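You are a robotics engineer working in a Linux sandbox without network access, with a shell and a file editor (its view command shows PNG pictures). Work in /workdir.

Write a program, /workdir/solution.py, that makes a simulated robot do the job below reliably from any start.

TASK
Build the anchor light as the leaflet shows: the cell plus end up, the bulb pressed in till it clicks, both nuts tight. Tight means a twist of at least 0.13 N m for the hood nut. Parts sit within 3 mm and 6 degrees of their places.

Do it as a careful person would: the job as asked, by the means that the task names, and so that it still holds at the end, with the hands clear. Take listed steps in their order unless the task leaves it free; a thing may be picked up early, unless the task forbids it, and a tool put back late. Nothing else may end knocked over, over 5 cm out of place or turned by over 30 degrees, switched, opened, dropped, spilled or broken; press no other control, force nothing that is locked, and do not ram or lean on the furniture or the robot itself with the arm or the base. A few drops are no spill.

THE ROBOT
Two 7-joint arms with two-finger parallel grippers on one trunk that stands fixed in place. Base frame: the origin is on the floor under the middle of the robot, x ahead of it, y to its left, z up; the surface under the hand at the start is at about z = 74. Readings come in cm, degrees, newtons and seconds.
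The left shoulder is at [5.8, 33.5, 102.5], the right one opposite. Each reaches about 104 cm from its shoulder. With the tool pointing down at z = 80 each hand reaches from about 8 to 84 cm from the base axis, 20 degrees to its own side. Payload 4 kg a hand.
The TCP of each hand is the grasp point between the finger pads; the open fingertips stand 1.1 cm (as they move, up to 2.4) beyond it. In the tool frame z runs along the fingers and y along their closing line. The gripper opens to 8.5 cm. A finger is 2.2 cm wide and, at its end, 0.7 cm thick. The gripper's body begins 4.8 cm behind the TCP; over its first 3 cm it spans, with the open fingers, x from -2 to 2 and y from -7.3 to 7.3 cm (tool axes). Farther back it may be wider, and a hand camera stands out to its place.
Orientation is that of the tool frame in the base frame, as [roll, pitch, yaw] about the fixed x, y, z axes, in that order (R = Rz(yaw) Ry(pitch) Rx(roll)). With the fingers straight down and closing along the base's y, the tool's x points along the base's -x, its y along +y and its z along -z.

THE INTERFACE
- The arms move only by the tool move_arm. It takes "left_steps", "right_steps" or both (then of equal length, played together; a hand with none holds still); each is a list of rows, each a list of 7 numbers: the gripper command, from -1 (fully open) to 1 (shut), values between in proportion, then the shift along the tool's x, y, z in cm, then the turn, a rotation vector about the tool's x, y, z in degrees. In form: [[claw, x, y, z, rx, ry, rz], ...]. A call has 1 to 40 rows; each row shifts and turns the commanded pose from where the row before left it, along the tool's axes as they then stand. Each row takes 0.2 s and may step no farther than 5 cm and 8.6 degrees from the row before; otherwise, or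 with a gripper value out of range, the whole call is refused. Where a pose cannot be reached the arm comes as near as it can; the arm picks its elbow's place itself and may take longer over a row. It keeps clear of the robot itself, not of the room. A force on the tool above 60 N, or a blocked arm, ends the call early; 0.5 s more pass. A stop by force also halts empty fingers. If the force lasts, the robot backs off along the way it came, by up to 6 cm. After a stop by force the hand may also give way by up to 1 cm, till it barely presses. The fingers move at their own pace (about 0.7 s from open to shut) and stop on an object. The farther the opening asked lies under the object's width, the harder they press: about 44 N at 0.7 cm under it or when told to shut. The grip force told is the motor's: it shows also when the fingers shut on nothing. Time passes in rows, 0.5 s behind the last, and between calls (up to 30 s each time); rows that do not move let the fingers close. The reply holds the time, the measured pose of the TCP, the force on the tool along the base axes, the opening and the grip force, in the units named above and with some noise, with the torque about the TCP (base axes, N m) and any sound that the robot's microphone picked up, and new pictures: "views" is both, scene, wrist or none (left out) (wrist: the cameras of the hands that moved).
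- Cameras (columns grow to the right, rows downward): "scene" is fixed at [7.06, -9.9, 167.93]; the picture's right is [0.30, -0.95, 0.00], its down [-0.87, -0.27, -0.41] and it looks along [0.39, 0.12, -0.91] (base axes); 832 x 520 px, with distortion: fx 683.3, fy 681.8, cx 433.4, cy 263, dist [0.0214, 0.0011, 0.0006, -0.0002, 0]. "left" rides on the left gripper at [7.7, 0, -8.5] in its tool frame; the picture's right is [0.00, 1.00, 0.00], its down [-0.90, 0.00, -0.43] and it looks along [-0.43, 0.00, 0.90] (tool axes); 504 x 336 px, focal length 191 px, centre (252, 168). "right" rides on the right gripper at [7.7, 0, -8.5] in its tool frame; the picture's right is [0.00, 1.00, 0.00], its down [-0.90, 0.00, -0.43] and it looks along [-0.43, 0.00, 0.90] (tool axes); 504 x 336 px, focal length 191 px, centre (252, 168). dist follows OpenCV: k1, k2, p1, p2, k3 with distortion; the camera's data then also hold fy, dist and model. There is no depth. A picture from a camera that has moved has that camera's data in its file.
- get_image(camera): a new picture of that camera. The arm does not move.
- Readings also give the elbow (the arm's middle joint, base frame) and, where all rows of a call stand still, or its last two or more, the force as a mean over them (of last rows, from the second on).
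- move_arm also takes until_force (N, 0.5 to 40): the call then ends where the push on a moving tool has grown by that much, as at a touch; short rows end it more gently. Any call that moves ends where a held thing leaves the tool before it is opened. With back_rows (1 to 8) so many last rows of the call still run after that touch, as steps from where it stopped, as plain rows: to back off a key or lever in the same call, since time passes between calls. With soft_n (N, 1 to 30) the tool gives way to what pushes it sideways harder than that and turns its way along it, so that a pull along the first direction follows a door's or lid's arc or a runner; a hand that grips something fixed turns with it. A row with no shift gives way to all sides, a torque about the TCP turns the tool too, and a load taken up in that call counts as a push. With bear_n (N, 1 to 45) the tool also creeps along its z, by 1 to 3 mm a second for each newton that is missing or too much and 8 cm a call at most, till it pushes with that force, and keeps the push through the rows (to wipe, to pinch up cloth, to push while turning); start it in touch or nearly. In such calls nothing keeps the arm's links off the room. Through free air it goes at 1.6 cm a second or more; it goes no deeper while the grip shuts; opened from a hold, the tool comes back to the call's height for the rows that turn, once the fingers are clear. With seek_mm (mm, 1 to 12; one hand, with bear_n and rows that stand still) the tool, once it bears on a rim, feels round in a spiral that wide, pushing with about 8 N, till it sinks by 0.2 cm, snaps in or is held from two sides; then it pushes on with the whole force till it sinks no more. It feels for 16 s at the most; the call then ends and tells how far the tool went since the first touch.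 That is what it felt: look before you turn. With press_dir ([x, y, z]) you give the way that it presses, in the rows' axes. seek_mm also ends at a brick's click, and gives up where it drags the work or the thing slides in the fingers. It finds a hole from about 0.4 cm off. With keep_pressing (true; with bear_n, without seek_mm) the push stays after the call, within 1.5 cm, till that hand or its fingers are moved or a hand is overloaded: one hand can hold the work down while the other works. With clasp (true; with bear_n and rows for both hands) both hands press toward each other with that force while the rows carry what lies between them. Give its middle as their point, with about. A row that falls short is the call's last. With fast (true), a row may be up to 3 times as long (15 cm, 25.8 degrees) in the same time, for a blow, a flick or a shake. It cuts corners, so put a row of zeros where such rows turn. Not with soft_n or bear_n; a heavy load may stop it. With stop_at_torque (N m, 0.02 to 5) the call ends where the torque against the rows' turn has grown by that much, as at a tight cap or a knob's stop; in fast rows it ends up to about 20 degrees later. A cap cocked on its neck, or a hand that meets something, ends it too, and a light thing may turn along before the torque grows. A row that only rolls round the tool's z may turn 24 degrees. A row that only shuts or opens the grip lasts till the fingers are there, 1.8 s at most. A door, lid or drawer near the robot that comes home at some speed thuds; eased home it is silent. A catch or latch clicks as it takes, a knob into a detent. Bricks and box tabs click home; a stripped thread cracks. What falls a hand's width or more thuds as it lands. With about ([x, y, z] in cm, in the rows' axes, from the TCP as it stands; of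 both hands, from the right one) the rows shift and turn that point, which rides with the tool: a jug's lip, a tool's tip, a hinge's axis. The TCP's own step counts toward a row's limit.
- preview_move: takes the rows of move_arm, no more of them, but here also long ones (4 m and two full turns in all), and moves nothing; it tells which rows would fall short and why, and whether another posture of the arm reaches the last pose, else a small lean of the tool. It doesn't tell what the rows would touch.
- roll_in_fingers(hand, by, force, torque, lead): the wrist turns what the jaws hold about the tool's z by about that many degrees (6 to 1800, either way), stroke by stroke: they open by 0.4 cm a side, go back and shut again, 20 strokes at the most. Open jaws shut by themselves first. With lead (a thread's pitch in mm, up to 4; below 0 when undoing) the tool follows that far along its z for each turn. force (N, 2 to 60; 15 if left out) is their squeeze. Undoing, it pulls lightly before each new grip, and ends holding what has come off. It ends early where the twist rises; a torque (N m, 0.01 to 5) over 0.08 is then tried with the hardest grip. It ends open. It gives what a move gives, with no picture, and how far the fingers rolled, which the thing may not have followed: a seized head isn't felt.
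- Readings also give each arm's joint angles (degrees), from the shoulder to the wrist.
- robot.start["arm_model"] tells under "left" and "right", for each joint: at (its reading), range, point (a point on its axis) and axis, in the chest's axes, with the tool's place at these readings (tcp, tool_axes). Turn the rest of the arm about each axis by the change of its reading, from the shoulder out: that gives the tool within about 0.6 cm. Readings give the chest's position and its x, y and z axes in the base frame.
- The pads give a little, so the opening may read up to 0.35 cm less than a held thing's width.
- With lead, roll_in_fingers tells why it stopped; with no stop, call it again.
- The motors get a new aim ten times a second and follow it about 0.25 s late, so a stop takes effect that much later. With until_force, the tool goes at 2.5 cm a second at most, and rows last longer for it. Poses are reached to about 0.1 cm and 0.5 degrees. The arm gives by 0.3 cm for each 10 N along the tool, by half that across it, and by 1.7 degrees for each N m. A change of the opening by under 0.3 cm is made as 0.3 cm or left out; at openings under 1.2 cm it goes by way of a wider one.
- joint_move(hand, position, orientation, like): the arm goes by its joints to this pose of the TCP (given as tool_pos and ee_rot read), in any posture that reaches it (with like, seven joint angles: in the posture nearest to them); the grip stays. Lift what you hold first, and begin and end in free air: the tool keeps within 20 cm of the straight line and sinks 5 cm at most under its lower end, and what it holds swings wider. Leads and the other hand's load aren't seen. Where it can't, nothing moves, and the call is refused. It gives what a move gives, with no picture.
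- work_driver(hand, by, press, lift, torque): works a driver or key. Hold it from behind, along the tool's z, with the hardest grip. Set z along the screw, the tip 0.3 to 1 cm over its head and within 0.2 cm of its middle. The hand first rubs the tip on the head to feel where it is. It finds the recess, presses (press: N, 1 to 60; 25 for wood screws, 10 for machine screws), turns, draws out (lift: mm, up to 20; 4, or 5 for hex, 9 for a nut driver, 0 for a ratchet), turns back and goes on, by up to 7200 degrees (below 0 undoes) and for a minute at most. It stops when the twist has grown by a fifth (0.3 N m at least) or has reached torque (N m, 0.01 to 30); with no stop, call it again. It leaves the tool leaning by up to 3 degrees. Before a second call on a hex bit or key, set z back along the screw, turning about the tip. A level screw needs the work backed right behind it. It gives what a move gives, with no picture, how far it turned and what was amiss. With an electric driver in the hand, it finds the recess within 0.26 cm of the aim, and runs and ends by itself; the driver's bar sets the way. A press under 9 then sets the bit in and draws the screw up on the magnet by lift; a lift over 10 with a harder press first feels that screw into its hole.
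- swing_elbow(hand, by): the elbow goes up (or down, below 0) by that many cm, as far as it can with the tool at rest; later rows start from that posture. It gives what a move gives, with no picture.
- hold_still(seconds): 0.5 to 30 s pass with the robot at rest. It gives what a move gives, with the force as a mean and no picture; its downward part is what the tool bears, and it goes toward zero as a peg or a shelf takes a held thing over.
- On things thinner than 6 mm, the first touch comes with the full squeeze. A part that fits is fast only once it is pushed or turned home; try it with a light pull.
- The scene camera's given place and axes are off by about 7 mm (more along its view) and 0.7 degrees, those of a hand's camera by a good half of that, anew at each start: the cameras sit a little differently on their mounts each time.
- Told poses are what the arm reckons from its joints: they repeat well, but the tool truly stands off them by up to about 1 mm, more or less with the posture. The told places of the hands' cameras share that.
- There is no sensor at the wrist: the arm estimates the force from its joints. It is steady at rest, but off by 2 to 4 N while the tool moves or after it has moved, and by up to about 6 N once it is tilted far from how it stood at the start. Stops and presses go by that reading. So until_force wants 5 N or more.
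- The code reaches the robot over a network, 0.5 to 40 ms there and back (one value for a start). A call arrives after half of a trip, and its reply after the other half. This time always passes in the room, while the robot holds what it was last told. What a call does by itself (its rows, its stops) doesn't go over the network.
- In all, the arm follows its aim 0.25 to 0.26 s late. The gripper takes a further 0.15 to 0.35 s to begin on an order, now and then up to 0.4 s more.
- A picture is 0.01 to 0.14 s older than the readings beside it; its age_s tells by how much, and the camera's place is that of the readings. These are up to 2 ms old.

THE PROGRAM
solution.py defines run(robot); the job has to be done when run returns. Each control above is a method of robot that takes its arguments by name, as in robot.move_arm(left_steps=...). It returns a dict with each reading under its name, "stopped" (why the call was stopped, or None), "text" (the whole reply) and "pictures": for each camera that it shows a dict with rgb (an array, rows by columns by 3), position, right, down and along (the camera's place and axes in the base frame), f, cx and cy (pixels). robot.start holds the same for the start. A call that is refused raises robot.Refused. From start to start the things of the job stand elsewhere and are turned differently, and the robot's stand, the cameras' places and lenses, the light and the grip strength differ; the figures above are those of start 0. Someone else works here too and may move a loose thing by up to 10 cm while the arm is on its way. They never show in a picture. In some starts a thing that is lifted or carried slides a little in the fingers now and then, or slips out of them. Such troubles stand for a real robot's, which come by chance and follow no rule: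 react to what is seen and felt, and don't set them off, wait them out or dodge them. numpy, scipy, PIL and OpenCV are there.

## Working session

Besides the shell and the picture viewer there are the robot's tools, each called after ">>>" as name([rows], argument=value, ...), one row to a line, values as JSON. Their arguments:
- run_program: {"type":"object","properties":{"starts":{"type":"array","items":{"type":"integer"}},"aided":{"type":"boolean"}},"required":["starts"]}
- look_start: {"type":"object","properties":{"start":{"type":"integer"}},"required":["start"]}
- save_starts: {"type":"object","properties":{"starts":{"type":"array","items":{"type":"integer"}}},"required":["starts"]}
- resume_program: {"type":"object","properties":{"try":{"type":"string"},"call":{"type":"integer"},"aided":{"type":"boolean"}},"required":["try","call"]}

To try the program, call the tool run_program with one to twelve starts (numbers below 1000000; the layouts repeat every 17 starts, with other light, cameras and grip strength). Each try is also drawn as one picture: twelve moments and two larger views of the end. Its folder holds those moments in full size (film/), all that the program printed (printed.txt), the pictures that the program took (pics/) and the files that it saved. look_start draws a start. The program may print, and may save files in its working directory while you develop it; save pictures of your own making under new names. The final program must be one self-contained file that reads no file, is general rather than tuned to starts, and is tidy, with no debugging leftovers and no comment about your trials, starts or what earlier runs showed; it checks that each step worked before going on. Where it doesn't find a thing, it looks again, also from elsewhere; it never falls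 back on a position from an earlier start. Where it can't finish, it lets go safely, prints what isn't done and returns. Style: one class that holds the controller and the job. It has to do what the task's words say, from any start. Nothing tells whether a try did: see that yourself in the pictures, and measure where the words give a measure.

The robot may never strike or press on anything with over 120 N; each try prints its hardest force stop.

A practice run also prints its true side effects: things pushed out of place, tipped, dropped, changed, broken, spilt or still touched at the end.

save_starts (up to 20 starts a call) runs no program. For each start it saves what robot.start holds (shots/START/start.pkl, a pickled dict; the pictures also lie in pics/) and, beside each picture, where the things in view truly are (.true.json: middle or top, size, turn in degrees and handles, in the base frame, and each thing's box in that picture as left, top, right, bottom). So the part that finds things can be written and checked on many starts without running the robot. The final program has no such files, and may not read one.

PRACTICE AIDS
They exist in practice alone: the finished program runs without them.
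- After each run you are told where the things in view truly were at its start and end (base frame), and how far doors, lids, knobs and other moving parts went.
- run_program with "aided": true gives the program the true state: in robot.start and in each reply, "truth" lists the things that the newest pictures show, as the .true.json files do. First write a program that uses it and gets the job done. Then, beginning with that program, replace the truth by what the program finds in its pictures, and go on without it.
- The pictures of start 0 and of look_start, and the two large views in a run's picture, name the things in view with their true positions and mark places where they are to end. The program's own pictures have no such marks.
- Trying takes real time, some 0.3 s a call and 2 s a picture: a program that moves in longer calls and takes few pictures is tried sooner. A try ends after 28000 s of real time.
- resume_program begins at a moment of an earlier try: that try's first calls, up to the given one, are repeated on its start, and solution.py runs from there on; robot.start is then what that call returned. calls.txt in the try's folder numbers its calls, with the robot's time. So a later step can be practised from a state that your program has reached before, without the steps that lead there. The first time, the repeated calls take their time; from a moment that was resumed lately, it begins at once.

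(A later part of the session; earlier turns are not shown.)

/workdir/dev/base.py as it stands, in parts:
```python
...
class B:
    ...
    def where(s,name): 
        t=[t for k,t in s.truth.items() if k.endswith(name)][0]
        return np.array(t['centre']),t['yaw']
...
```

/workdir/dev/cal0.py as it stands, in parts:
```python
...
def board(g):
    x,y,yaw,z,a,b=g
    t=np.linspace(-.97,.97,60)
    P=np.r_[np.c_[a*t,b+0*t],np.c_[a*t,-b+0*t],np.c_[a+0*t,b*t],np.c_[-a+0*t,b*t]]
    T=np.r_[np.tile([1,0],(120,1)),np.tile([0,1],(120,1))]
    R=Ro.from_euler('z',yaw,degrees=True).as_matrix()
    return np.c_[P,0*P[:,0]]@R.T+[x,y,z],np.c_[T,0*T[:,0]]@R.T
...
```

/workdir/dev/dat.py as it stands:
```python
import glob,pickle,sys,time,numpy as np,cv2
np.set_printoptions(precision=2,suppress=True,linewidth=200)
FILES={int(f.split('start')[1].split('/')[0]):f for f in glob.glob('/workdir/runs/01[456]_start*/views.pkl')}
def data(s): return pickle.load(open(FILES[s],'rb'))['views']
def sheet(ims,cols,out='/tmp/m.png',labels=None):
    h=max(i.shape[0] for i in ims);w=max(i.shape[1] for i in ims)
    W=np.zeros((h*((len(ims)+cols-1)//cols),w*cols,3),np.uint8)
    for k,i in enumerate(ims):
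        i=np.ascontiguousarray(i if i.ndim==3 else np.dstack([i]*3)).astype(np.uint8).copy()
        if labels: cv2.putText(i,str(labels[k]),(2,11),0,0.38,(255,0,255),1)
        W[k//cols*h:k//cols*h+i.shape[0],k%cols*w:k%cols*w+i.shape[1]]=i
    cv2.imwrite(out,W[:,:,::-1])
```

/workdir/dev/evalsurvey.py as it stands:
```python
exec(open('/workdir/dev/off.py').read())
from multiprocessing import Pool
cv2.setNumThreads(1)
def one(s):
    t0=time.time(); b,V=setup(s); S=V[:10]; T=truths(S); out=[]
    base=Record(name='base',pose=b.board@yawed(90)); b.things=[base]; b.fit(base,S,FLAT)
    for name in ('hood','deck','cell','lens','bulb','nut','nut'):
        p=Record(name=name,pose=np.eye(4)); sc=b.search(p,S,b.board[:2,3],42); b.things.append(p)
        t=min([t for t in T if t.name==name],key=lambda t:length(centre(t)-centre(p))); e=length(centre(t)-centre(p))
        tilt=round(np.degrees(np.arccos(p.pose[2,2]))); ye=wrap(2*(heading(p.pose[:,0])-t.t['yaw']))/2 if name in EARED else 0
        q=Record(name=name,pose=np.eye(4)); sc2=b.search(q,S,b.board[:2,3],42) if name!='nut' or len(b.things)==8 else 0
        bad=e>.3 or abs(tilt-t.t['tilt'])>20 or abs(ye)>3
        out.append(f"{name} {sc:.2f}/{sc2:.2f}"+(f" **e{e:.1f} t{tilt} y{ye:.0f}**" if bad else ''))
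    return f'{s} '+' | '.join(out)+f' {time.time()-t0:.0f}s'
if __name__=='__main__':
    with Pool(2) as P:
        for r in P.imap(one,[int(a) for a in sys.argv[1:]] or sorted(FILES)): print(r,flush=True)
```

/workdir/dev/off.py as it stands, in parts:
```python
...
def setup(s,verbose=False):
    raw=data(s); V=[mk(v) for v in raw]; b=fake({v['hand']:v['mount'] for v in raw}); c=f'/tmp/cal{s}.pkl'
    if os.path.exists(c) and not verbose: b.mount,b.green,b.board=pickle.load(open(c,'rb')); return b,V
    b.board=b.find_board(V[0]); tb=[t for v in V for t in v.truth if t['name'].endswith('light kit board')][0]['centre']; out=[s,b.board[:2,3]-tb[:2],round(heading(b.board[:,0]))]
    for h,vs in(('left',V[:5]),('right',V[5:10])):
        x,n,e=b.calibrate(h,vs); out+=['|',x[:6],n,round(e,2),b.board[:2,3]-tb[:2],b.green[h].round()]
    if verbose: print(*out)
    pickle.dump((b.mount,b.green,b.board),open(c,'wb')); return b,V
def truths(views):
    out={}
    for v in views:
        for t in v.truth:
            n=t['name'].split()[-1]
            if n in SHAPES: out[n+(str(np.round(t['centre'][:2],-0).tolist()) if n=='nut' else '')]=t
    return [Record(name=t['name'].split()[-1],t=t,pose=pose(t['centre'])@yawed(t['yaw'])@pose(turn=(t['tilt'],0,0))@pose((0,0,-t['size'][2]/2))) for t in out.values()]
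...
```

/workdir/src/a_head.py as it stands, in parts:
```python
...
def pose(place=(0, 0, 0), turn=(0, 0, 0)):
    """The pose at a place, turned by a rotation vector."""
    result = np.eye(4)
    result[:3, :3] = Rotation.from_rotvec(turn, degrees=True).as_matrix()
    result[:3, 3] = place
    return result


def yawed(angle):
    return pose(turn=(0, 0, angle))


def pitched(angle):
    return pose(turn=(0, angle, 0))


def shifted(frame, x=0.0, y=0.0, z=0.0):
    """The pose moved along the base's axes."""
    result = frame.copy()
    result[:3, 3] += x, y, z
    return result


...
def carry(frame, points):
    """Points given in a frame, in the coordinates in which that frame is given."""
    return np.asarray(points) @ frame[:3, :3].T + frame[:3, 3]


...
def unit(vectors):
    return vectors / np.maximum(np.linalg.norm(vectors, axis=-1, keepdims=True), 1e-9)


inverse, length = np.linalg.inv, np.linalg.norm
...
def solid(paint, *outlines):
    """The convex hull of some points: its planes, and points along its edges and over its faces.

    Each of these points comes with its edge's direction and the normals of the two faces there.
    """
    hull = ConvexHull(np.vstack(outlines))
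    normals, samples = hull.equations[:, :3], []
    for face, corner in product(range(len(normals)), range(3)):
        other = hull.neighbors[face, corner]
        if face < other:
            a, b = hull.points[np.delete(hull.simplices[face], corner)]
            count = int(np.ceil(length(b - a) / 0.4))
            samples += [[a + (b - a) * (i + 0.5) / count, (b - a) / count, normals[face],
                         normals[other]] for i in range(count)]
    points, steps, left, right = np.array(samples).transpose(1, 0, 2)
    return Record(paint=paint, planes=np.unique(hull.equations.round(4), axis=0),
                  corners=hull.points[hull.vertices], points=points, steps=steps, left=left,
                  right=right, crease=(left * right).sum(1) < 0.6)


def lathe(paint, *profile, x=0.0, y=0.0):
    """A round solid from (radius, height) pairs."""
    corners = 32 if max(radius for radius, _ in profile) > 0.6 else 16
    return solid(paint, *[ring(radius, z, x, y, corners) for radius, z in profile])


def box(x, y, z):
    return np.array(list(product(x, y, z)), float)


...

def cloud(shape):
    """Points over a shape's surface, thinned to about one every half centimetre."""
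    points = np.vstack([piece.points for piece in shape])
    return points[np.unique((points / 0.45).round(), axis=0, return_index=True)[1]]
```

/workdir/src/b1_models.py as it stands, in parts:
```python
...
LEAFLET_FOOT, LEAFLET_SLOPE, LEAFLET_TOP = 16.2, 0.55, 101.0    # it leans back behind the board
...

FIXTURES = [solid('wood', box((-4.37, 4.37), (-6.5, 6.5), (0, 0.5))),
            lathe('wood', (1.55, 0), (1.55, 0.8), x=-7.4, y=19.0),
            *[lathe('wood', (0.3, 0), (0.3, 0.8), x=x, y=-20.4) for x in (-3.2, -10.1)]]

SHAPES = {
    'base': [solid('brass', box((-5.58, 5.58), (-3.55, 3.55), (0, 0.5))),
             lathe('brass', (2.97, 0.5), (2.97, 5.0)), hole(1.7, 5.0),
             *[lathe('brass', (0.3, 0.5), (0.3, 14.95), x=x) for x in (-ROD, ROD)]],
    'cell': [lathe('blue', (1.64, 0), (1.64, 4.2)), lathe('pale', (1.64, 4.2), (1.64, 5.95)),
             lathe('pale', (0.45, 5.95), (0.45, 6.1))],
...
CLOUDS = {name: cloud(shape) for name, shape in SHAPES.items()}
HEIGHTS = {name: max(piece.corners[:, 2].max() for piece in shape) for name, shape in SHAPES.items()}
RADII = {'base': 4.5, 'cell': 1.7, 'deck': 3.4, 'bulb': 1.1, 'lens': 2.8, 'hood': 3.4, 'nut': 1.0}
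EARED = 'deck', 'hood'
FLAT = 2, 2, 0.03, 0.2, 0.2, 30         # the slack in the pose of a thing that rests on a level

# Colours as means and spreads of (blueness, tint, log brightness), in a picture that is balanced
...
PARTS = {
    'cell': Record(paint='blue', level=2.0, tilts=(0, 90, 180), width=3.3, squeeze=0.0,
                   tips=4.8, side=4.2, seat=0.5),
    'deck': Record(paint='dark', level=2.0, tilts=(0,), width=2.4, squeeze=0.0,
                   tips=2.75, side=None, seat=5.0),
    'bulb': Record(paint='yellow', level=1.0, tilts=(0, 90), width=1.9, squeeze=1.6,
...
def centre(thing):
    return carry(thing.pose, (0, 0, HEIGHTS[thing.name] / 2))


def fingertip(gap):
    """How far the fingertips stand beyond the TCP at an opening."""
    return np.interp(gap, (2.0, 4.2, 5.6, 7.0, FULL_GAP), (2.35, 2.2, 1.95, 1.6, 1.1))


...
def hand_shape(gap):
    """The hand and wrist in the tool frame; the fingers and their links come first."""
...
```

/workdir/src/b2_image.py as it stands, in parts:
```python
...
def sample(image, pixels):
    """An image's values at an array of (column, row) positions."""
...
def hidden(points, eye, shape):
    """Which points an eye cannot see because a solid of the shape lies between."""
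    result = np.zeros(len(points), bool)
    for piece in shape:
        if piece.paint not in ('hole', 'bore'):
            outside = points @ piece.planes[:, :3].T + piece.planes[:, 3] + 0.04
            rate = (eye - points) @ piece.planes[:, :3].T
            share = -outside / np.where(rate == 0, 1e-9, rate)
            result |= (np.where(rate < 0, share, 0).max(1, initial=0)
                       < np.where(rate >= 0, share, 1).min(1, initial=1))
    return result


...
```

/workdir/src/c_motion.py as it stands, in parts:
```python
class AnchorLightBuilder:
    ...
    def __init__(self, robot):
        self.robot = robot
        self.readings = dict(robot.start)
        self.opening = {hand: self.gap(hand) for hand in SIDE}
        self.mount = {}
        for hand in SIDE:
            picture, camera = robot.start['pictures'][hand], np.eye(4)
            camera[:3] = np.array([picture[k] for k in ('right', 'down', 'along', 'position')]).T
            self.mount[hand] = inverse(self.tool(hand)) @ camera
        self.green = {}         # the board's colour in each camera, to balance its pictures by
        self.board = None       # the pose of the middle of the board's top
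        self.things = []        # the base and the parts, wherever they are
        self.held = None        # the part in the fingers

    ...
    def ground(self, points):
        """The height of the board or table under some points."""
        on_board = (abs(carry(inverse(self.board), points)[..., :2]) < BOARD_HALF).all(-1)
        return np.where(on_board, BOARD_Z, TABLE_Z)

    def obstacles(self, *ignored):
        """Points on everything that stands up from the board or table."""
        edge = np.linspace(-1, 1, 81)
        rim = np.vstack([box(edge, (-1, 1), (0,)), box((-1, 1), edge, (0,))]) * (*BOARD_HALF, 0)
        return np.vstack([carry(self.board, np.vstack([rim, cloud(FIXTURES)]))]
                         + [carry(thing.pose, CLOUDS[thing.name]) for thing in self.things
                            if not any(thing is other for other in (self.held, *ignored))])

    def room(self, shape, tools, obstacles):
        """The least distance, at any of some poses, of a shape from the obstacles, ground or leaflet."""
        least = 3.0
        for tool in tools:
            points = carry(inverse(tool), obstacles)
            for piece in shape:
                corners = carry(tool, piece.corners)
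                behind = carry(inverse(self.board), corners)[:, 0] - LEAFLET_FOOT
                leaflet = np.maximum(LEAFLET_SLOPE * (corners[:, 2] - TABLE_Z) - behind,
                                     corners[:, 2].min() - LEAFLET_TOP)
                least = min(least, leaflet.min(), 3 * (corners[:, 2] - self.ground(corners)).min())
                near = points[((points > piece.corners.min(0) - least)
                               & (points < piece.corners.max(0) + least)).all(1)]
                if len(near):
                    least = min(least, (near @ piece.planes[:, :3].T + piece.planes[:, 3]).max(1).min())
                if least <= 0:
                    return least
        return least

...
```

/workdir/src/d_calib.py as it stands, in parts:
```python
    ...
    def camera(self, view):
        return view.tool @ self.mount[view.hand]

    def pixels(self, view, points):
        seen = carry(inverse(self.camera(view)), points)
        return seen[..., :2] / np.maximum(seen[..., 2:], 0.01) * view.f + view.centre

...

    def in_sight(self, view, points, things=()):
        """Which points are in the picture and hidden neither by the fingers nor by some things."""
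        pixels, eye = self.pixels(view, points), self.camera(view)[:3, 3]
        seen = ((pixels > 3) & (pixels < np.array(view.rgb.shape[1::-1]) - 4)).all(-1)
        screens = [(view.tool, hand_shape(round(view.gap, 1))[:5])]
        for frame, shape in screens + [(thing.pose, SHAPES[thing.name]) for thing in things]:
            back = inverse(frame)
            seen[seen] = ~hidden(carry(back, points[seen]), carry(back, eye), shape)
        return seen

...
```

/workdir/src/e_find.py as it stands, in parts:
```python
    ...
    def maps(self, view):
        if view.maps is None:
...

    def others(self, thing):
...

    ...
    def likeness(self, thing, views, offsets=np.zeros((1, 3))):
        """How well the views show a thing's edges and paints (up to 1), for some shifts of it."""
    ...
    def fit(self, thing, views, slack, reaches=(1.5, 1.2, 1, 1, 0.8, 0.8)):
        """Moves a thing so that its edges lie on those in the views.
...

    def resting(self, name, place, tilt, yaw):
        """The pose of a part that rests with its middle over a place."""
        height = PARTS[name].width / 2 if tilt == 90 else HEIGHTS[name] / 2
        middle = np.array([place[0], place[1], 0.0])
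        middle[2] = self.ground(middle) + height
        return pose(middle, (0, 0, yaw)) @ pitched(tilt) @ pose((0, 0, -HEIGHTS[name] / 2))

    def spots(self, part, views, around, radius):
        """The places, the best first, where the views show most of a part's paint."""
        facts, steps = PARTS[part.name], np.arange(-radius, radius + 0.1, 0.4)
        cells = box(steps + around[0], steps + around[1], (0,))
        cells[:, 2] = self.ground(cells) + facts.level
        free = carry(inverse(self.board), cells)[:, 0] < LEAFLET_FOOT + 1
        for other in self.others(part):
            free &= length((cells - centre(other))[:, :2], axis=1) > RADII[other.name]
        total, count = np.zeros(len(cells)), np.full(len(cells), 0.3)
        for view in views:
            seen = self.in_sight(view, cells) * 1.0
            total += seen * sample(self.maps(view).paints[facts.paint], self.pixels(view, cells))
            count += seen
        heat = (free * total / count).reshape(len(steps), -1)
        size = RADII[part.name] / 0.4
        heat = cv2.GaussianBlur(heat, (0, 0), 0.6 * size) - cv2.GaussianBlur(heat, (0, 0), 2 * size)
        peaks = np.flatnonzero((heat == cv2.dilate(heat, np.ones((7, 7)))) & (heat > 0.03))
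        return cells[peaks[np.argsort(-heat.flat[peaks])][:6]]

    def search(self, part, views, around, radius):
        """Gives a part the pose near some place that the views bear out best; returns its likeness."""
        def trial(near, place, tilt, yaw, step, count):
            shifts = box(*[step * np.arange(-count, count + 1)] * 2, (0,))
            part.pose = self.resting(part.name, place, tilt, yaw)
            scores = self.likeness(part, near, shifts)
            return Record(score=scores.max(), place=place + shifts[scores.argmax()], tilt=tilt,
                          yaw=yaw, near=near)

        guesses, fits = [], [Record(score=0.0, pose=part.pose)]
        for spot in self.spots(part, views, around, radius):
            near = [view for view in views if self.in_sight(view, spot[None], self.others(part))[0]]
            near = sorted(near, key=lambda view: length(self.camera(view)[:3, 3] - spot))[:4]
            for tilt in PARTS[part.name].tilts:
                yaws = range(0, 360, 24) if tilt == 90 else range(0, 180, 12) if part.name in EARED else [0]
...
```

```bash
cd /workdir; cat > /tmp/t.py <<'E'
exec(open('dev/off.py').read())
ims=[];L=[]
for s,name in ((20,'lens'),(21,'lens'),(20,'nut'),(27,'nut'),(31,'nut'),(30,'nut')):
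    b,V=setup(s); S=V[:10]; T=truths(S); b.things=[t for t in T if t.name!=name]; p=Record(name=name,pose=np.eye(4))
    X,Y=np.arange(-26,20,.25),np.arange(-40,40,.25); cells=carry(b.board,box(X,Y,(0,))); cells[:,2]=b.ground(cells)+PARTS[name].level
    tot=0;cnt=.3
    for v in S:
        seen=b.in_sight(v,cells)*1.; tot=tot+seen*sample(b.maps(v).paints[PARTS[name].paint],b.pixels(v,cells)); cnt=cnt+seen
    im=np.dstack([(tot/cnt).reshape(len(X),-1)*255]*3).astype(np.uint8); im=cv2.resize(im,None,fx=1.5,fy=1.5)
    f=lambda c:(int((c[1]-b.board[1,3]+40)*6),int((c[0]-b.board[0,3]+26)*6))
    for c in b.spots(p,S,b.board[:2,3],42): cv2.circle(im,f(c),9,(255,0,0))
    for t in T:
        if t.name==name: cv2.circle(im,f(centre(t)),13,(0,255,0))
    b.search(p,S,b.board[:2,3],42); cv2.circle(im,f(centre(p)),17,(255,255,0))
    ims.append(im[::-1,::-1]);L.append(f'{s} {name}')
sheet(ims,3,labels=L)
E
python3 /tmp/t.py
```

```text
(no output)
```

View /tmp/m.png

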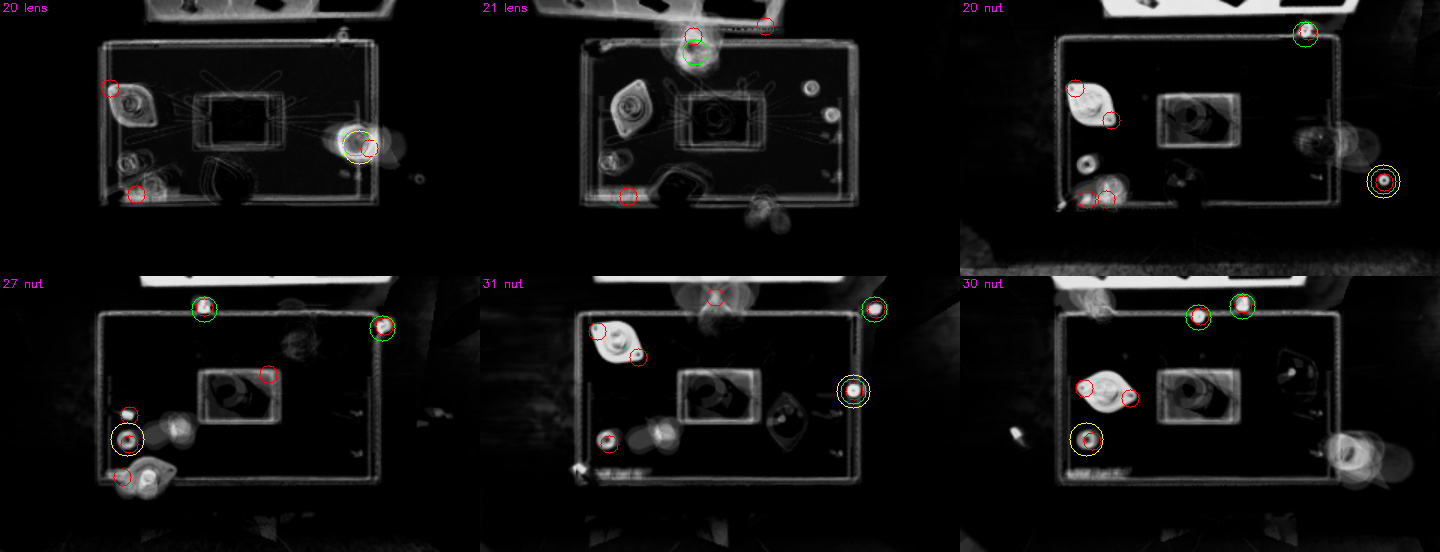

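```bash
cd /workdir; python3 - <<'E'
s=open('src/b1_models.py').read()
a=s.index("FIXTURES = "); b=s.index("SHAPES = {")
s=s[:a]+s[b:]
s=s.replace("SHAPES = {\n","""SHAPES = {
    'fixtures': [solid('wood', box((-4.37, 4.37), (-6.5, 6.5), (0, 0.45))),
                 lathe('wood', (1.55, 0), (1.55, 0.8), x=-7.4, y=19.0),
                 *[lathe('wood', (0.3, 0), (0.3, 0.8), x=x, y=-20.4) for x in (-3.2, -10.1)]],
""")
s=s.replace("RADII = {'base': 4.5, 'cell'","RADII = {'cell'")
s=s.replace("FLAT = 2, 2, 0.03, 0.2, 0.2, 30         # the slack in the pose of a thing that rests on a level\n","""
# How far a thing may move and turn, along and about x, y and z, when it is fitted to pictures.
LEVEL, LEANING = (2, 2, 0.03, 0.2, 0.2, 30), (2, 2, 0.1, 3, 3, 30)
""")
open('src/b1_models.py','w').write(s)
s=open('src/c_motion.py').read()
s=s.replace("carry(self.board, np.vstack([rim, cloud(FIXTURES)]))","carry(self.board, rim)").replace("# the base and the parts, wherever they are","# the board's fixtures, the base and the parts")
open('src/c_motion.py','w').write(s)
s=open('src/e_find.py').read()
a=s.index("    def resting(")
s=s[:a]+'''    def resting(self, name, place, tilt, yaw):
        """The pose in which a part rests with its middle over a place, perhaps on the board's edge."""
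        above = pose((place[0], place[1], 0))
        turned = yawed(yaw) @ pitched(tilt) @ pose((0, 0, -HEIGHTS[name] / 2))
        points = carry(turned, np.vstack([CLOUDS[name]] + [piece.corners for piece in SHAPES[name]]))
        points[:, 2] = self.ground(carry(above, points)) - points[:, 2]
        planes = ConvexHull(points).equations
        planes = planes[planes[:, 2] > 0.9]
        heights = -planes[:, 3] / planes[:, 2]
        lean = np.degrees(np.cross((0, 0, 1), planes[heights.argmin(), :3]))
        if length(lean) < 4 or tilt == 90 and abs(lean @ turned[:3, 2]) > 4:
            return shifted(above, z=heights.min()) @ turned
        return shifted(above, z=heights.min()) @ pose(turn=lean) @ turned

    def settle(self, part, views):
        """Fits a resting part to the views and returns its likeness."""
        level = min(abs(tilt_of(part) - tilt) for tilt in (0, 90, 180)) < 3
        self.fit(part, views, LEVEL if level else LEANING)
        for other in self.others(part):
            if overlap(part, other) > 0.35:
                return 0.0
        return self.likeness(part, views)[0]

    def spots(self, part, views, around, radius):
        """The places, the best first, where the views show most of a part's paint."""
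        facts, steps = PARTS[part.name], np.arange(-radius, radius + 0.1, 0.4)
        cells = box(steps + around[0], steps + around[1], (0,))
        cells[:, 2] = self.ground(cells) + facts.level
        total, count = np.zeros(len(cells)), np.full(len(cells), 0.7)
        for view in views:
            free = np.pad(np.ones(np.array(view.rgb.shape[:2]) - 2, np.float32), 1)
            for frame, shape in self.screens(view, self.others(part)):
                for piece in shape:
                    corners = self.pixels(view, carry(frame, piece.corners)).clip(-2000, 2000)
                    cv2.fillConvexPoly(free, cv2.convexHull(corners.round().astype(np.int32)), 0)
            pixels = self.pixels(view, cells)
            total += sample(free * self.maps(view).paints[facts.paint], pixels)
            count += sample(free, pixels)
        heat, size = (total / count).reshape(len(steps), -1), RADII[part.name] / 0.4
        heat = cv2.GaussianBlur(heat, (0, 0), 0.6 * size) - 0.8 * cv2.GaussianBlur(heat, (0, 0), 1.5 * size)
        heat *= (carry(inverse(self.board), cells)[:, 0] < LEAFLET_FOOT + 0.5).reshape(heat.shape)
        peaks = np.flatnonzero((heat == cv2.dilate(heat, np.ones((7, 7))))
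                               & (heat > max(0.03, 0.3 * heat.max())))
        return cells[peaks[np.argsort(-heat.flat[peaks])][:5]]

    def search(self, part, views, around, radius):
        """Gives a part the pose near some place that the views bear out best; returns its likeness."""
        def trial(near, place, tilt, yaw, step, count):
            shifts = box(*[step * np.arange(-count, count + 1)] * 2, (0,))
            shifts[:, 2] = self.ground(place + shifts) - self.ground(place)
            part.pose = self.resting(part.name, place, tilt, yaw)
            scores = self.likeness(part, near, shifts)
            return Record(score=scores.max(), place=place + shifts[scores.argmax()], tilt=tilt,
                          yaw=yaw, near=near)

        guesses, fits = [], [Record(score=0.0, pose=part.pose)]
        for spot in self.spots(part, views, around, radius):
            near = [view for view in views if self.in_sight(view, spot[None], self.others(part))[0]]
            near = sorted(near, key=lambda view: length(self.camera(view)[:3, 3] - spot))[:4]
            for tilt in PARTS[part.name].tilts:
                yaws = range(0, 360, 24) if tilt == 90 else range(0, 180, 12) if part.name in EARED else [0]
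                reach = 9 if part.name == 'lens' and tilt == 0 else 5
                guesses += [trial(near, spot, tilt, yaw, 0.25, reach) for yaw in yaws]
        for guess in sorted(guesses, key=lambda guess: -guess.score)[:6]:
            turns = (-8, -4, 0, 4, 8) if guess.tilt == 90 or part.name in EARED else (0,)
            guess = max((trial(guess.near, guess.place, guess.tilt, guess.yaw + turn, 0.1, 4)
                         for turn in turns), key=lambda guess: guess.score)
            part.pose = self.resting(part.name, guess.place, guess.tilt, guess.yaw)
            fits.append(Record(score=self.settle(part, guess.near), pose=part.pose))
        best = max(fits, key=lambda fit: fit.score)
        part.pose = best.pose
        return best.score

'''
open('src/e_find.py','w').write(s)
s=open('src/d_calib.py').read()
s=s.replace("""        screens = [(view.tool, hand_shape(round(view.gap, 1))[:5])]
        for frame, shape in screens + [(thing.pose, SHAPES[thing.name]) for thing in things]:
""","""        for frame, shape in self.screens(view, things):
""")
s=s.replace("    def in_sight(",'''    def screens(self, view, things):
        """The poses and shapes of the fingers and of some things, as they may block a view."""
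        return ([(view.tool, hand_shape(round(view.gap, 1))[:5])]
                + [(thing.pose, SHAPES[thing.name]) for thing in things])

    def in_sight(''')
open('src/d_calib.py','w').write(s)
s=open('src/b1_models.py').read()
s=s.replace("def fingertip(gap):",'''def tilt_of(thing):
    return np.degrees(np.arccos(np.clip(thing.pose[2, 2], -1, 1)))


def overlap(thing, other):
    """How deep one thing would reach into another."""
    points = carry(inverse(other.pose) @ thing.pose, CLOUDS[thing.name])
    return -min(distance(piece, points) for piece in SHAPES[other.name])


def fingertip(gap):''')
open('src/b1_models.py','w').write(s)
s=open('src/a_head.py').read()
s=s.replace("def cloud(shape):",'''def distance(piece, points):
    """About how near some points come to a solid; below zero if one is inside."""
    return (points @ piece.planes[:, :3].T + piece.planes[:, 3]).max(1).min()


def cloud(shape):''')
open('src/a_head.py','w').write(s)
s=open('src/c_motion.py').read()
s=s.replace("(near @ piece.planes[:, :3].T + piece.planes[:, 3]).max(1).min())","distance(piece, near))")
open('src/c_motion.py','w').write(s)
s=open('src/b2_image.py').read()
s=s.replace("""    for piece in shape:
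        if piece.paint not in ('hole', 'bore'):
            outside = points @ piece.planes[:, :3].T + piece.planes[:, 3] + 0.04
            rate = (eye - points) @ piece.planes[:, :3].T
            share = -outside / np.where(rate == 0, 1e-9, rate)
            result |= (np.where(rate < 0, share, 0).max(1, initial=0)
                       < np.where(rate >= 0, share, 1).min(1, initial=1))
""","""    rays = unit(points - eye)
    for piece in shape:
        way = piece.middle - eye
        near = (rays @ way) ** 2 > way @ way - piece.radius ** 2
        if piece.paint not in ('hole', 'bore') and near.any():
            outside = points[near] @ piece.planes[:, :3].T + piece.planes[:, 3] + 0.04
            rate = (eye - points[near]) @ piece.planes[:, :3].T
            share = -outside / np.where(rate == 0, 1e-9, rate)
            result[near] |= (np.where(rate < 0, share, 0).max(1, initial=0)
                             < np.where(rate >= 0, share, 1).min(1, initial=1))
""")
open('src/b2_image.py','w').write(s)
s=open('src/a_head.py').read()
s=s.replace("""    return Record(paint=paint, planes=np.unique(hull.equations.round(4), axis=0),
                  corners=hull.points[hull.vertices], points=points, steps=steps, left=left,
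                  right=right, crease=(left * right).sum(1) < 0.6)""","""    corners, middle = hull.points[hull.vertices], (hull.min_bound + hull.max_bound) / 2
    return Record(paint=paint, planes=np.unique(hull.equations.round(4), axis=0), corners=corners,
                  middle=middle, radius=length(corners - middle, axis=1).max(), points=points,
                  steps=steps, left=left, right=right, crease=(left * right).sum(1) < 0.6)""")
open('src/a_head.py','w').write(s)
E
sed -i "s/b.things=\[base\]; b.fit(base,S,FLAT)/b.things=[base]; b.fit(base,S,LEVEL); b.things.append(Record(name='fixtures',pose=b.board))/" dev/evalsurvey.py
OMP_NUM_THREADS=1 OPENBLAS_NUM_THREADS=1 python3 dev/evalsurvey.py
```

```text
17 hood 0.68/0.31 | deck 0.81/0.37 | cell 0.66/0.00 | lens 0.68/0.37 | bulb 0.58/0.43 | nut 0.78/0.59 | nut 0.59/0.00 20s
18 hood 0.65/0.22 | deck 0.85/0.28 | cell 0.71/0.00 | lens 0.74/0.32 | bulb 0.59/0.58 | nut 0.74/0.58 | nut 0.58/0.00 19smultiprocessing.pool.RemoteTraceback: 
"""
Traceback (most recent call last):
  File "/workdir/dev/evalsurvey.py", line 8, in one
    p=Record(name=name,pose=np.eye(4)); sc=b.search(p,S,b.board[:2,3],42); b.things.append(p)
                                           ~~~~~~~~^^^^^^^^^^^^^^^^^^^^^^
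  File "<string>", line 718, in search
  File "<string>", line 706, in trial
  File "<string>", line 665, in resting
ValueError: attempt to get argmin of an empty sequence
"""

The above exception was the direct cause of the following exception:

Traceback (most recent call last):
  File "/workdir/dev/evalsurvey.py", line 17, in <module>
    for r in P.imap(one,[int(a) for a in sys.argv[1:]] or sorted(FILES)): print(r,flush=True)
             ~~~~~~^^^^^^^^^^^^^^^^^^^^^^^^^^^^^^^^^^^^^^^^^^^^^^^^^^^^^
ValueError: attempt to get argmin of an empty sequence
```

```bash
cd /workdir; ls; ls src dev; wc -l src/*; cat src/a_head.py src/b1_models.py
```

```text
dev
pics
runs
shots
solution.py
src
start0
dev:
base.py
cal0.py
cal1.py
collect.py
dat.py
e1.py
e2.py
e3.py
e4.py
e5.py
e6.py
e7.py
e8.py
e9.py
evalsurvey.py
geo0.py
mont.py
off.py

src:
a_head.py
b1_models.py
b2_image.py
c_motion.py
d_calib.py
e_find.py
  126 src/a_head.py
  156 src/b1_models.py
   90 src/b2_image.py
  136 src/c_motion.py
   87 src/d_calib.py
  133 src/e_find.py
  728 total
"""Builds the anchor light in the leaflet's order: cell, deck, bulb, lens, hood, two nuts.

Lengths are in cm and angles in degrees. A pose is a 4x4 matrix in the robot's base frame.
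Every thing has a shape, made of convex solids, in a frame of its own: the origin lies in the
middle of its foot and z points to the end that is up in the finished light. The same shapes
serve to find the things in the hand cameras' pictures and to keep the hands clear of them.
"""
from functools import lru_cache
from itertools import product
from types import SimpleNamespace as Record

import cv2
import numpy as np
from scipy.ndimage import map_coordinates
from scipy.optimize import least_squares
from scipy.spatial import ConvexHull
from scipy.spatial.transform import Rotation


# ---------------------------------------------------------------------------------- geometry

def pose(place=(0, 0, 0), turn=(0, 0, 0)):
    """The pose at a place, turned by a rotation vector."""
    result = np.eye(4)
    result[:3, :3] = Rotation.from_rotvec(turn, degrees=True).as_matrix()
    result[:3, 3] = place
    return result


def yawed(angle):
    return pose(turn=(0, 0, angle))


def pitched(angle):
    return pose(turn=(0, angle, 0))


def shifted(frame, x=0.0, y=0.0, z=0.0):
    """The pose moved along the base's axes."""
    result = frame.copy()
    result[:3, 3] += x, y, z
    return result


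def turn_of(frame):
    return Rotation.from_matrix(frame[:3, :3]).as_rotvec(degrees=True)


def carry(frame, points):
    """Points given in a frame, in the coordinates in which that frame is given."""
    return np.asarray(points) @ frame[:3, :3].T + frame[:3, 3]


def heading(vector):
    return np.degrees(np.arctan2(vector[1], vector[0]))


def wrap(angle):
    return (angle + 180) % 360 - 180


def unit(vectors):
    return vectors / np.maximum(np.linalg.norm(vectors, axis=-1, keepdims=True), 1e-9)


inverse, length = np.linalg.inv, np.linalg.norm
DOWN = pitched(180)


def ring(radius, z, x=0.0, y=0.0, corners=32):
    angles = np.arange(corners) * 2 * np.pi / corners
    return np.c_[x + radius * np.cos(angles), y + radius * np.sin(angles), np.full(corners, z)]


def solid(paint, *outlines):
    """The convex hull of some points: its planes, and points along its edges and over its faces.

    Each of these points comes with its edge's direction and the normals of the two faces there.
    """
    hull = ConvexHull(np.vstack(outlines))
    normals, samples = hull.equations[:, :3], []
    for face, corner in product(range(len(normals)), range(3)):
        other = hull.neighbors[face, corner]
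        if face < other:
            a, b = hull.points[np.delete(hull.simplices[face], corner)]
            count = int(np.ceil(length(b - a) / 0.4))
            samples += [[a + (b - a) * (i + 0.5) / count, (b - a) / count, normals[face],
                         normals[other]] for i in range(count)]
    points, steps, left, right = np.array(samples).transpose(1, 0, 2)
    corners, middle = hull.points[hull.vertices], (hull.min_bound + hull.max_bound) / 2
    return Record(paint=paint, planes=np.unique(hull.equations.round(4), axis=0), corners=corners,
                  middle=middle, radius=length(corners - middle, axis=1).max(), points=points,
                  steps=steps, left=left, right=right, crease=(left * right).sum(1) < 0.6)


def lathe(paint, *profile, x=0.0, y=0.0):
    """A round solid from (radius, height) pairs."""
    corners = 32 if max(radius for radius, _ in profile) > 0.6 else 16
    return solid(paint, *[ring(radius, z, x, y, corners) for radius, z in profile])


def box(x, y, z):
    return np.array(list(product(x, y, z)), float)


def flange(paint, radius, ear, heights):
    """The plate of the deck or hood: a disc drawn out to an ear at each rod."""
    return solid(paint, *[ring(r, z, x) for z in heights
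                          for r, x in ((radius, 0), (ear, ROD), (ear, -ROD))])


def hole(radius, z, x=0.0):
    return lathe('hole', (radius, z), (radius, z + 0.01), x=x)


def distance(piece, points):
    """About how near some points come to a solid; below zero if one is inside."""
    return (points @ piece.planes[:, :3].T + piece.planes[:, 3]).max(1).min()


def cloud(shape):
    """Points over a shape's surface, thinned to about one every half centimetre."""
    points = np.vstack([piece.points for piece in shape])
    return points[np.unique((points / 0.45).round(), axis=0, return_index=True)[1]]


# --------------------------------------------------------------------------- the kit, the robot

TABLE_Z, BOARD_Z = 74.0, 74.9
BOARD_HALF = np.array([15.0, 24.0])
LINE_HALF = np.array([14.59, 23.57])    # the white line round the board
LEAFLET_FOOT, LEAFLET_SLOPE, LEAFLET_TOP = 16.2, 0.55, 101.0    # it leans back behind the board
ROD = 4.1                               # from the light's axis to each rod

SHAPES = {
    'fixtures': [solid('wood', box((-4.37, 4.37), (-6.5, 6.5), (0, 0.45))),
                 lathe('wood', (1.55, 0), (1.55, 0.8), x=-7.4, y=19.0),
                 *[lathe('wood', (0.3, 0), (0.3, 0.8), x=x, y=-20.4) for x in (-3.2, -10.1)]],
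    'base': [solid('brass', box((-5.58, 5.58), (-3.55, 3.55), (0, 0.5))),
             lathe('brass', (2.97, 0.5), (2.97, 5.0)), hole(1.7, 5.0),
             *[lathe('brass', (0.3, 0.5), (0.3, 14.95), x=x) for x in (-ROD, ROD)]],
    'cell': [lathe('blue', (1.64, 0), (1.64, 4.2)), lathe('pale', (1.64, 4.2), (1.64, 5.95)),
             lathe('pale', (0.45, 5.95), (0.45, 6.1))],
    'deck': [lathe('dark', (3.0, 0), (3.0, 1.9)), flange('dark', 3.45, 0.9, (1.9, 2.2)),
             lathe('dark', (2.3, 2.2), (2.2, 2.65)), lathe('pale', (1.24, 2.65), (1.24, 4.0)),
             hole(0.72, 4.0), hole(0.38, 2.2, -ROD), hole(0.38, 2.2, ROD)],
    'bulb': [lathe('pale', (0.7, 0), (0.7, 1.76)),
             lathe('yellow', (0.94, 1.76), (0.94, 3.95), (0.8, 4.35), (0.5, 4.6), (0.1, 4.7))],
    'lens': [lathe('glass', (2.76, 0), (2.76, 6.2)), lathe('bore', (2.33, -0.01), (2.33, 0)),
             lathe('bore', (2.33, 6.2), (2.33, 6.21))],
    'hood': [lathe('brass', (2.3, 0), (2.3, 0.6)), flange('brass', 3.47, 0.9, (0.6, 0.95)),
             lathe('brass', (2.78, 1.0), (1.1, 2.0)),
             lathe('brass', (1.45, 2.8), (1.45, 3.35), (0.9, 3.6)),
             hole(0.38, 0.95, -ROD), hole(0.38, 0.95, ROD)],
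    'nut': [lathe('pale', (0.65, 0), (0.65, 0.75)), lathe('pale', (1.02, 0.75), (1.02, 2.0)),
            hole(0.3, -0.01), hole(0.3, 2.0)],
}
CLOUDS = {name: cloud(shape) for name, shape in SHAPES.items()}
HEIGHTS = {name: max(piece.corners[:, 2].max() for piece in shape) for name, shape in SHAPES.items()}
RADII = {'cell': 1.7, 'deck': 3.4, 'bulb': 1.1, 'lens': 2.8, 'hood': 3.4, 'nut': 1.0}
EARED = 'deck', 'hood'

# How far a thing may move and turn, along and about x, y and z, when it is fitted to pictures.
LEVEL, LEANING = (2, 2, 0.03, 0.2, 0.2, 30), (2, 2, 0.1, 3, 3, 30)

# Colours as means and spreads of (blueness, tint, log brightness), in a picture that is balanced
# so that the board has the colour BOARD_RGB.
BOARD_RGB = np.array([100, 122, 102], np.float32)
PAINTS = {
    'board': ((-0.16, -0.26, 4.8), (0.03, 0.03, 0.25)),
    'wood': ((-0.45, 0.08, 5.05), (0.08, 0.035, 0.3)),
    'blue': ((0.42, -0.16, 4.0), (0.14, 0.08, 0.35)),
    'brass': ((-0.85, -0.04, 4.7), (0.25, 0.07, 0.45)),
    'yellow': ((-0.6, -0.15, 5.1), (0.12, 0.05, 0.35)),
    'dark': ((-0.11, 0.03, 4.1), (0.05, 0.05, 0.4)),
    'pale': ((-0.15, 0.02, 5.0), (0.1, 0.05, 0.4)),
    'glass': ((-0.17, -0.12, 4.85), (0.07, 0.07, 0.17)),
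    'bore': ((-0.17, -0.12, 4.85), (0.07, 0.07, 0.17)),
    'hole': ((-0.12, 0.02, 3.5), (0.15, 0.1, 0.5)),
}

# For each part: the paint that marks it and the height of that paint's middle when it rests; the
# tilts at which it can rest; its width where it is held and how far the jaws shut on it; the
# heights on it of the fingertips when it is taken from its top and of the grip when it is taken
# from its side; and how high its foot is over the board once it is seated.
PARTS = {
    'cell': Record(paint='blue', level=2.0, tilts=(0, 90, 180), width=3.3, squeeze=0.0,
                   tips=4.8, side=4.2, seat=0.5),
    'deck': Record(paint='dark', level=2.0, tilts=(0,), width=2.4, squeeze=0.0,
                   tips=2.75, side=None, seat=5.0),
    'bulb': Record(paint='yellow', level=1.0, tilts=(0, 90), width=1.9, squeeze=1.6,
                   tips=2.5, side=3.3, seat=7.3),
    'lens': Record(paint='glass', level=3.0, tilts=(0, 90), width=5.5, squeeze=5.1,
                   tips=4.45, side=4.2, seat=7.2),
    'hood': Record(paint='brass', level=1.3, tilts=(0,), width=2.9, squeeze=0.0,
                   tips=2.35, side=None, seat=12.9),
    'nut': Record(paint='pale', level=1.7, tilts=(0, 90, 180), width=2.0, squeeze=0.0,
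                  tips=0.9, side=1.7, seat=14.4),
}

SIDE = {'left': 1, 'right': -1}
FULL_GAP = 8.51
SHOULDER, UPPER_ARM, FOREARM, WRIST = np.array([5.8, 33.5, 102.5]), 42.1, 31.4, 31.0
ELBOW_UP = [-40, 20, -25, 80, 10, 80, 95]       # joint angles of either arm at rest


def centre(thing):
    return carry(thing.pose, (0, 0, HEIGHTS[thing.name] / 2))


def tilt_of(thing):
    return np.degrees(np.arccos(np.clip(thing.pose[2, 2], -1, 1)))


def overlap(thing, other):
    """How deep one thing would reach into another."""
    points = carry(inverse(other.pose) @ thing.pose, CLOUDS[thing.name])
    return -min(distance(piece, points) for piece in SHAPES[other.name])


def fingertip(gap):
    """How far the fingertips stand beyond the TCP at an opening."""
    return np.interp(gap, (2.0, 4.2, 5.6, 7.0, FULL_GAP), (2.35, 2.2, 1.95, 1.6, 1.1))


@lru_cache(maxsize=None)
def hand_shape(gap):
    """The hand and wrist in the tool frame; the fingers and their links come first."""
    tip, pad = fingertip(gap), gap / 2
    finger = [box((-1.1, 1.1), (pad, pad + 0.7), (tip,)),
              box((-1.1, 1.1), (pad, pad + 1.5), (tip - 0.9, tip - 3.75))]
    link = [box((-1.4, 1.4), (pad, pad + 2.0), (tip - 3.75,)),
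            box((-2, 2), (pad - 0.3, pad + 3.2), (tip - 5.3,)),
            box((-2, 2), (0.5, max(6.4, pad + 3)), (-7,)), box((-2, 2), (0, 4.5), (-10,))]
    pieces = [np.vstack(piece) * (1, side, 1) for piece in (finger, link) for side in (1, -1)]
    pieces += [np.vstack([ring(3.8, z, corners=12) for z in (-7.8, -15)]),
               np.vstack([ring(4.9, z, corners=12) for z in (-15, -36)]),
               box((-6, 10.3), (-1.9, 1.9), (-12, -7.8)), box((0, 8), (-4.5, 4.5), (-21, -14))]
    return [solid('hand', piece) for piece in pieces]


def swing_twist(hand, tool):
    """A tool's lean (a rotation vector) and its yaw, counted so that the wrist never winds up."""
    axis = np.cross((0, 0, -1), tool[:3, 2])
    swing = unit(axis) * np.degrees(np.arctan2(length(axis), -tool[2, 2]))
    middle = 130 * SIDE[hand]
    return np.r_[swing, middle + wrap(heading((pose(turn=-swing) @ tool @ DOWN)[:, 0]) - middle)]


def between(hand, start, end, step, turn):
    """The poses after start up to end, at most so many cm and degrees apart."""
    a, b = swing_twist(hand, start), swing_twist(hand, end)
    way = end[:3, 3] - start[:3, 3]
    count = max(1, int(np.ceil(max(length(way) / step,
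                                   (length((b - a)[:3]) + abs(b - a)[3]) / turn))))
    poses = []
    for share in np.arange(1, count + 1) / count:
        angles = a + (b - a) * share
        poses.append(pose(start[:3, 3] + way * share, angles[:3]) @ yawed(angles[3]) @ DOWN)
    return poses


def strain(hand, tool):
    """How awkward a pose is for an arm with its elbow up; infinite where it is out of reach."""
    shoulder = SHOULDER * (1, SIDE[hand], 1)
    wrist = carry(tool, (0, 0, -WRIST))
    reach = length(wrist - shoulder)
    if not 25 < reach < UPPER_ARM + FOREARM - 0.7:
        return np.inf
    along = (wrist - shoulder) / reach
    up = unit(np.array([0, 0, 1]) - along * along[2])
    out = 0.95 * up + 0.31 * SIDE[hand] * np.cross(up, along)
    near = (UPPER_ARM ** 2 - FOREARM ** 2 + reach ** 2) / (2 * reach)
    elbow = shoulder + along * near + out * np.sqrt(UPPER_ARM ** 2 - near ** 2)
    forearm = unit(wrist - elbow) @ tool[:3, :3]
    bend, roll = np.degrees(np.arccos(forearm[2])), heading(forearm)
    twist = swing_twist(hand, tool)[3] - 130 * SIDE[hand]
    if bend > 112 or abs(roll) > 150 or abs(twist) > 145:
        return np.inf
    return ((reach - 48) / 20) ** 2 + ((bend - 60) / 45) ** 4 + (roll / 130) ** 4 + (twist / 130) ** 4
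```

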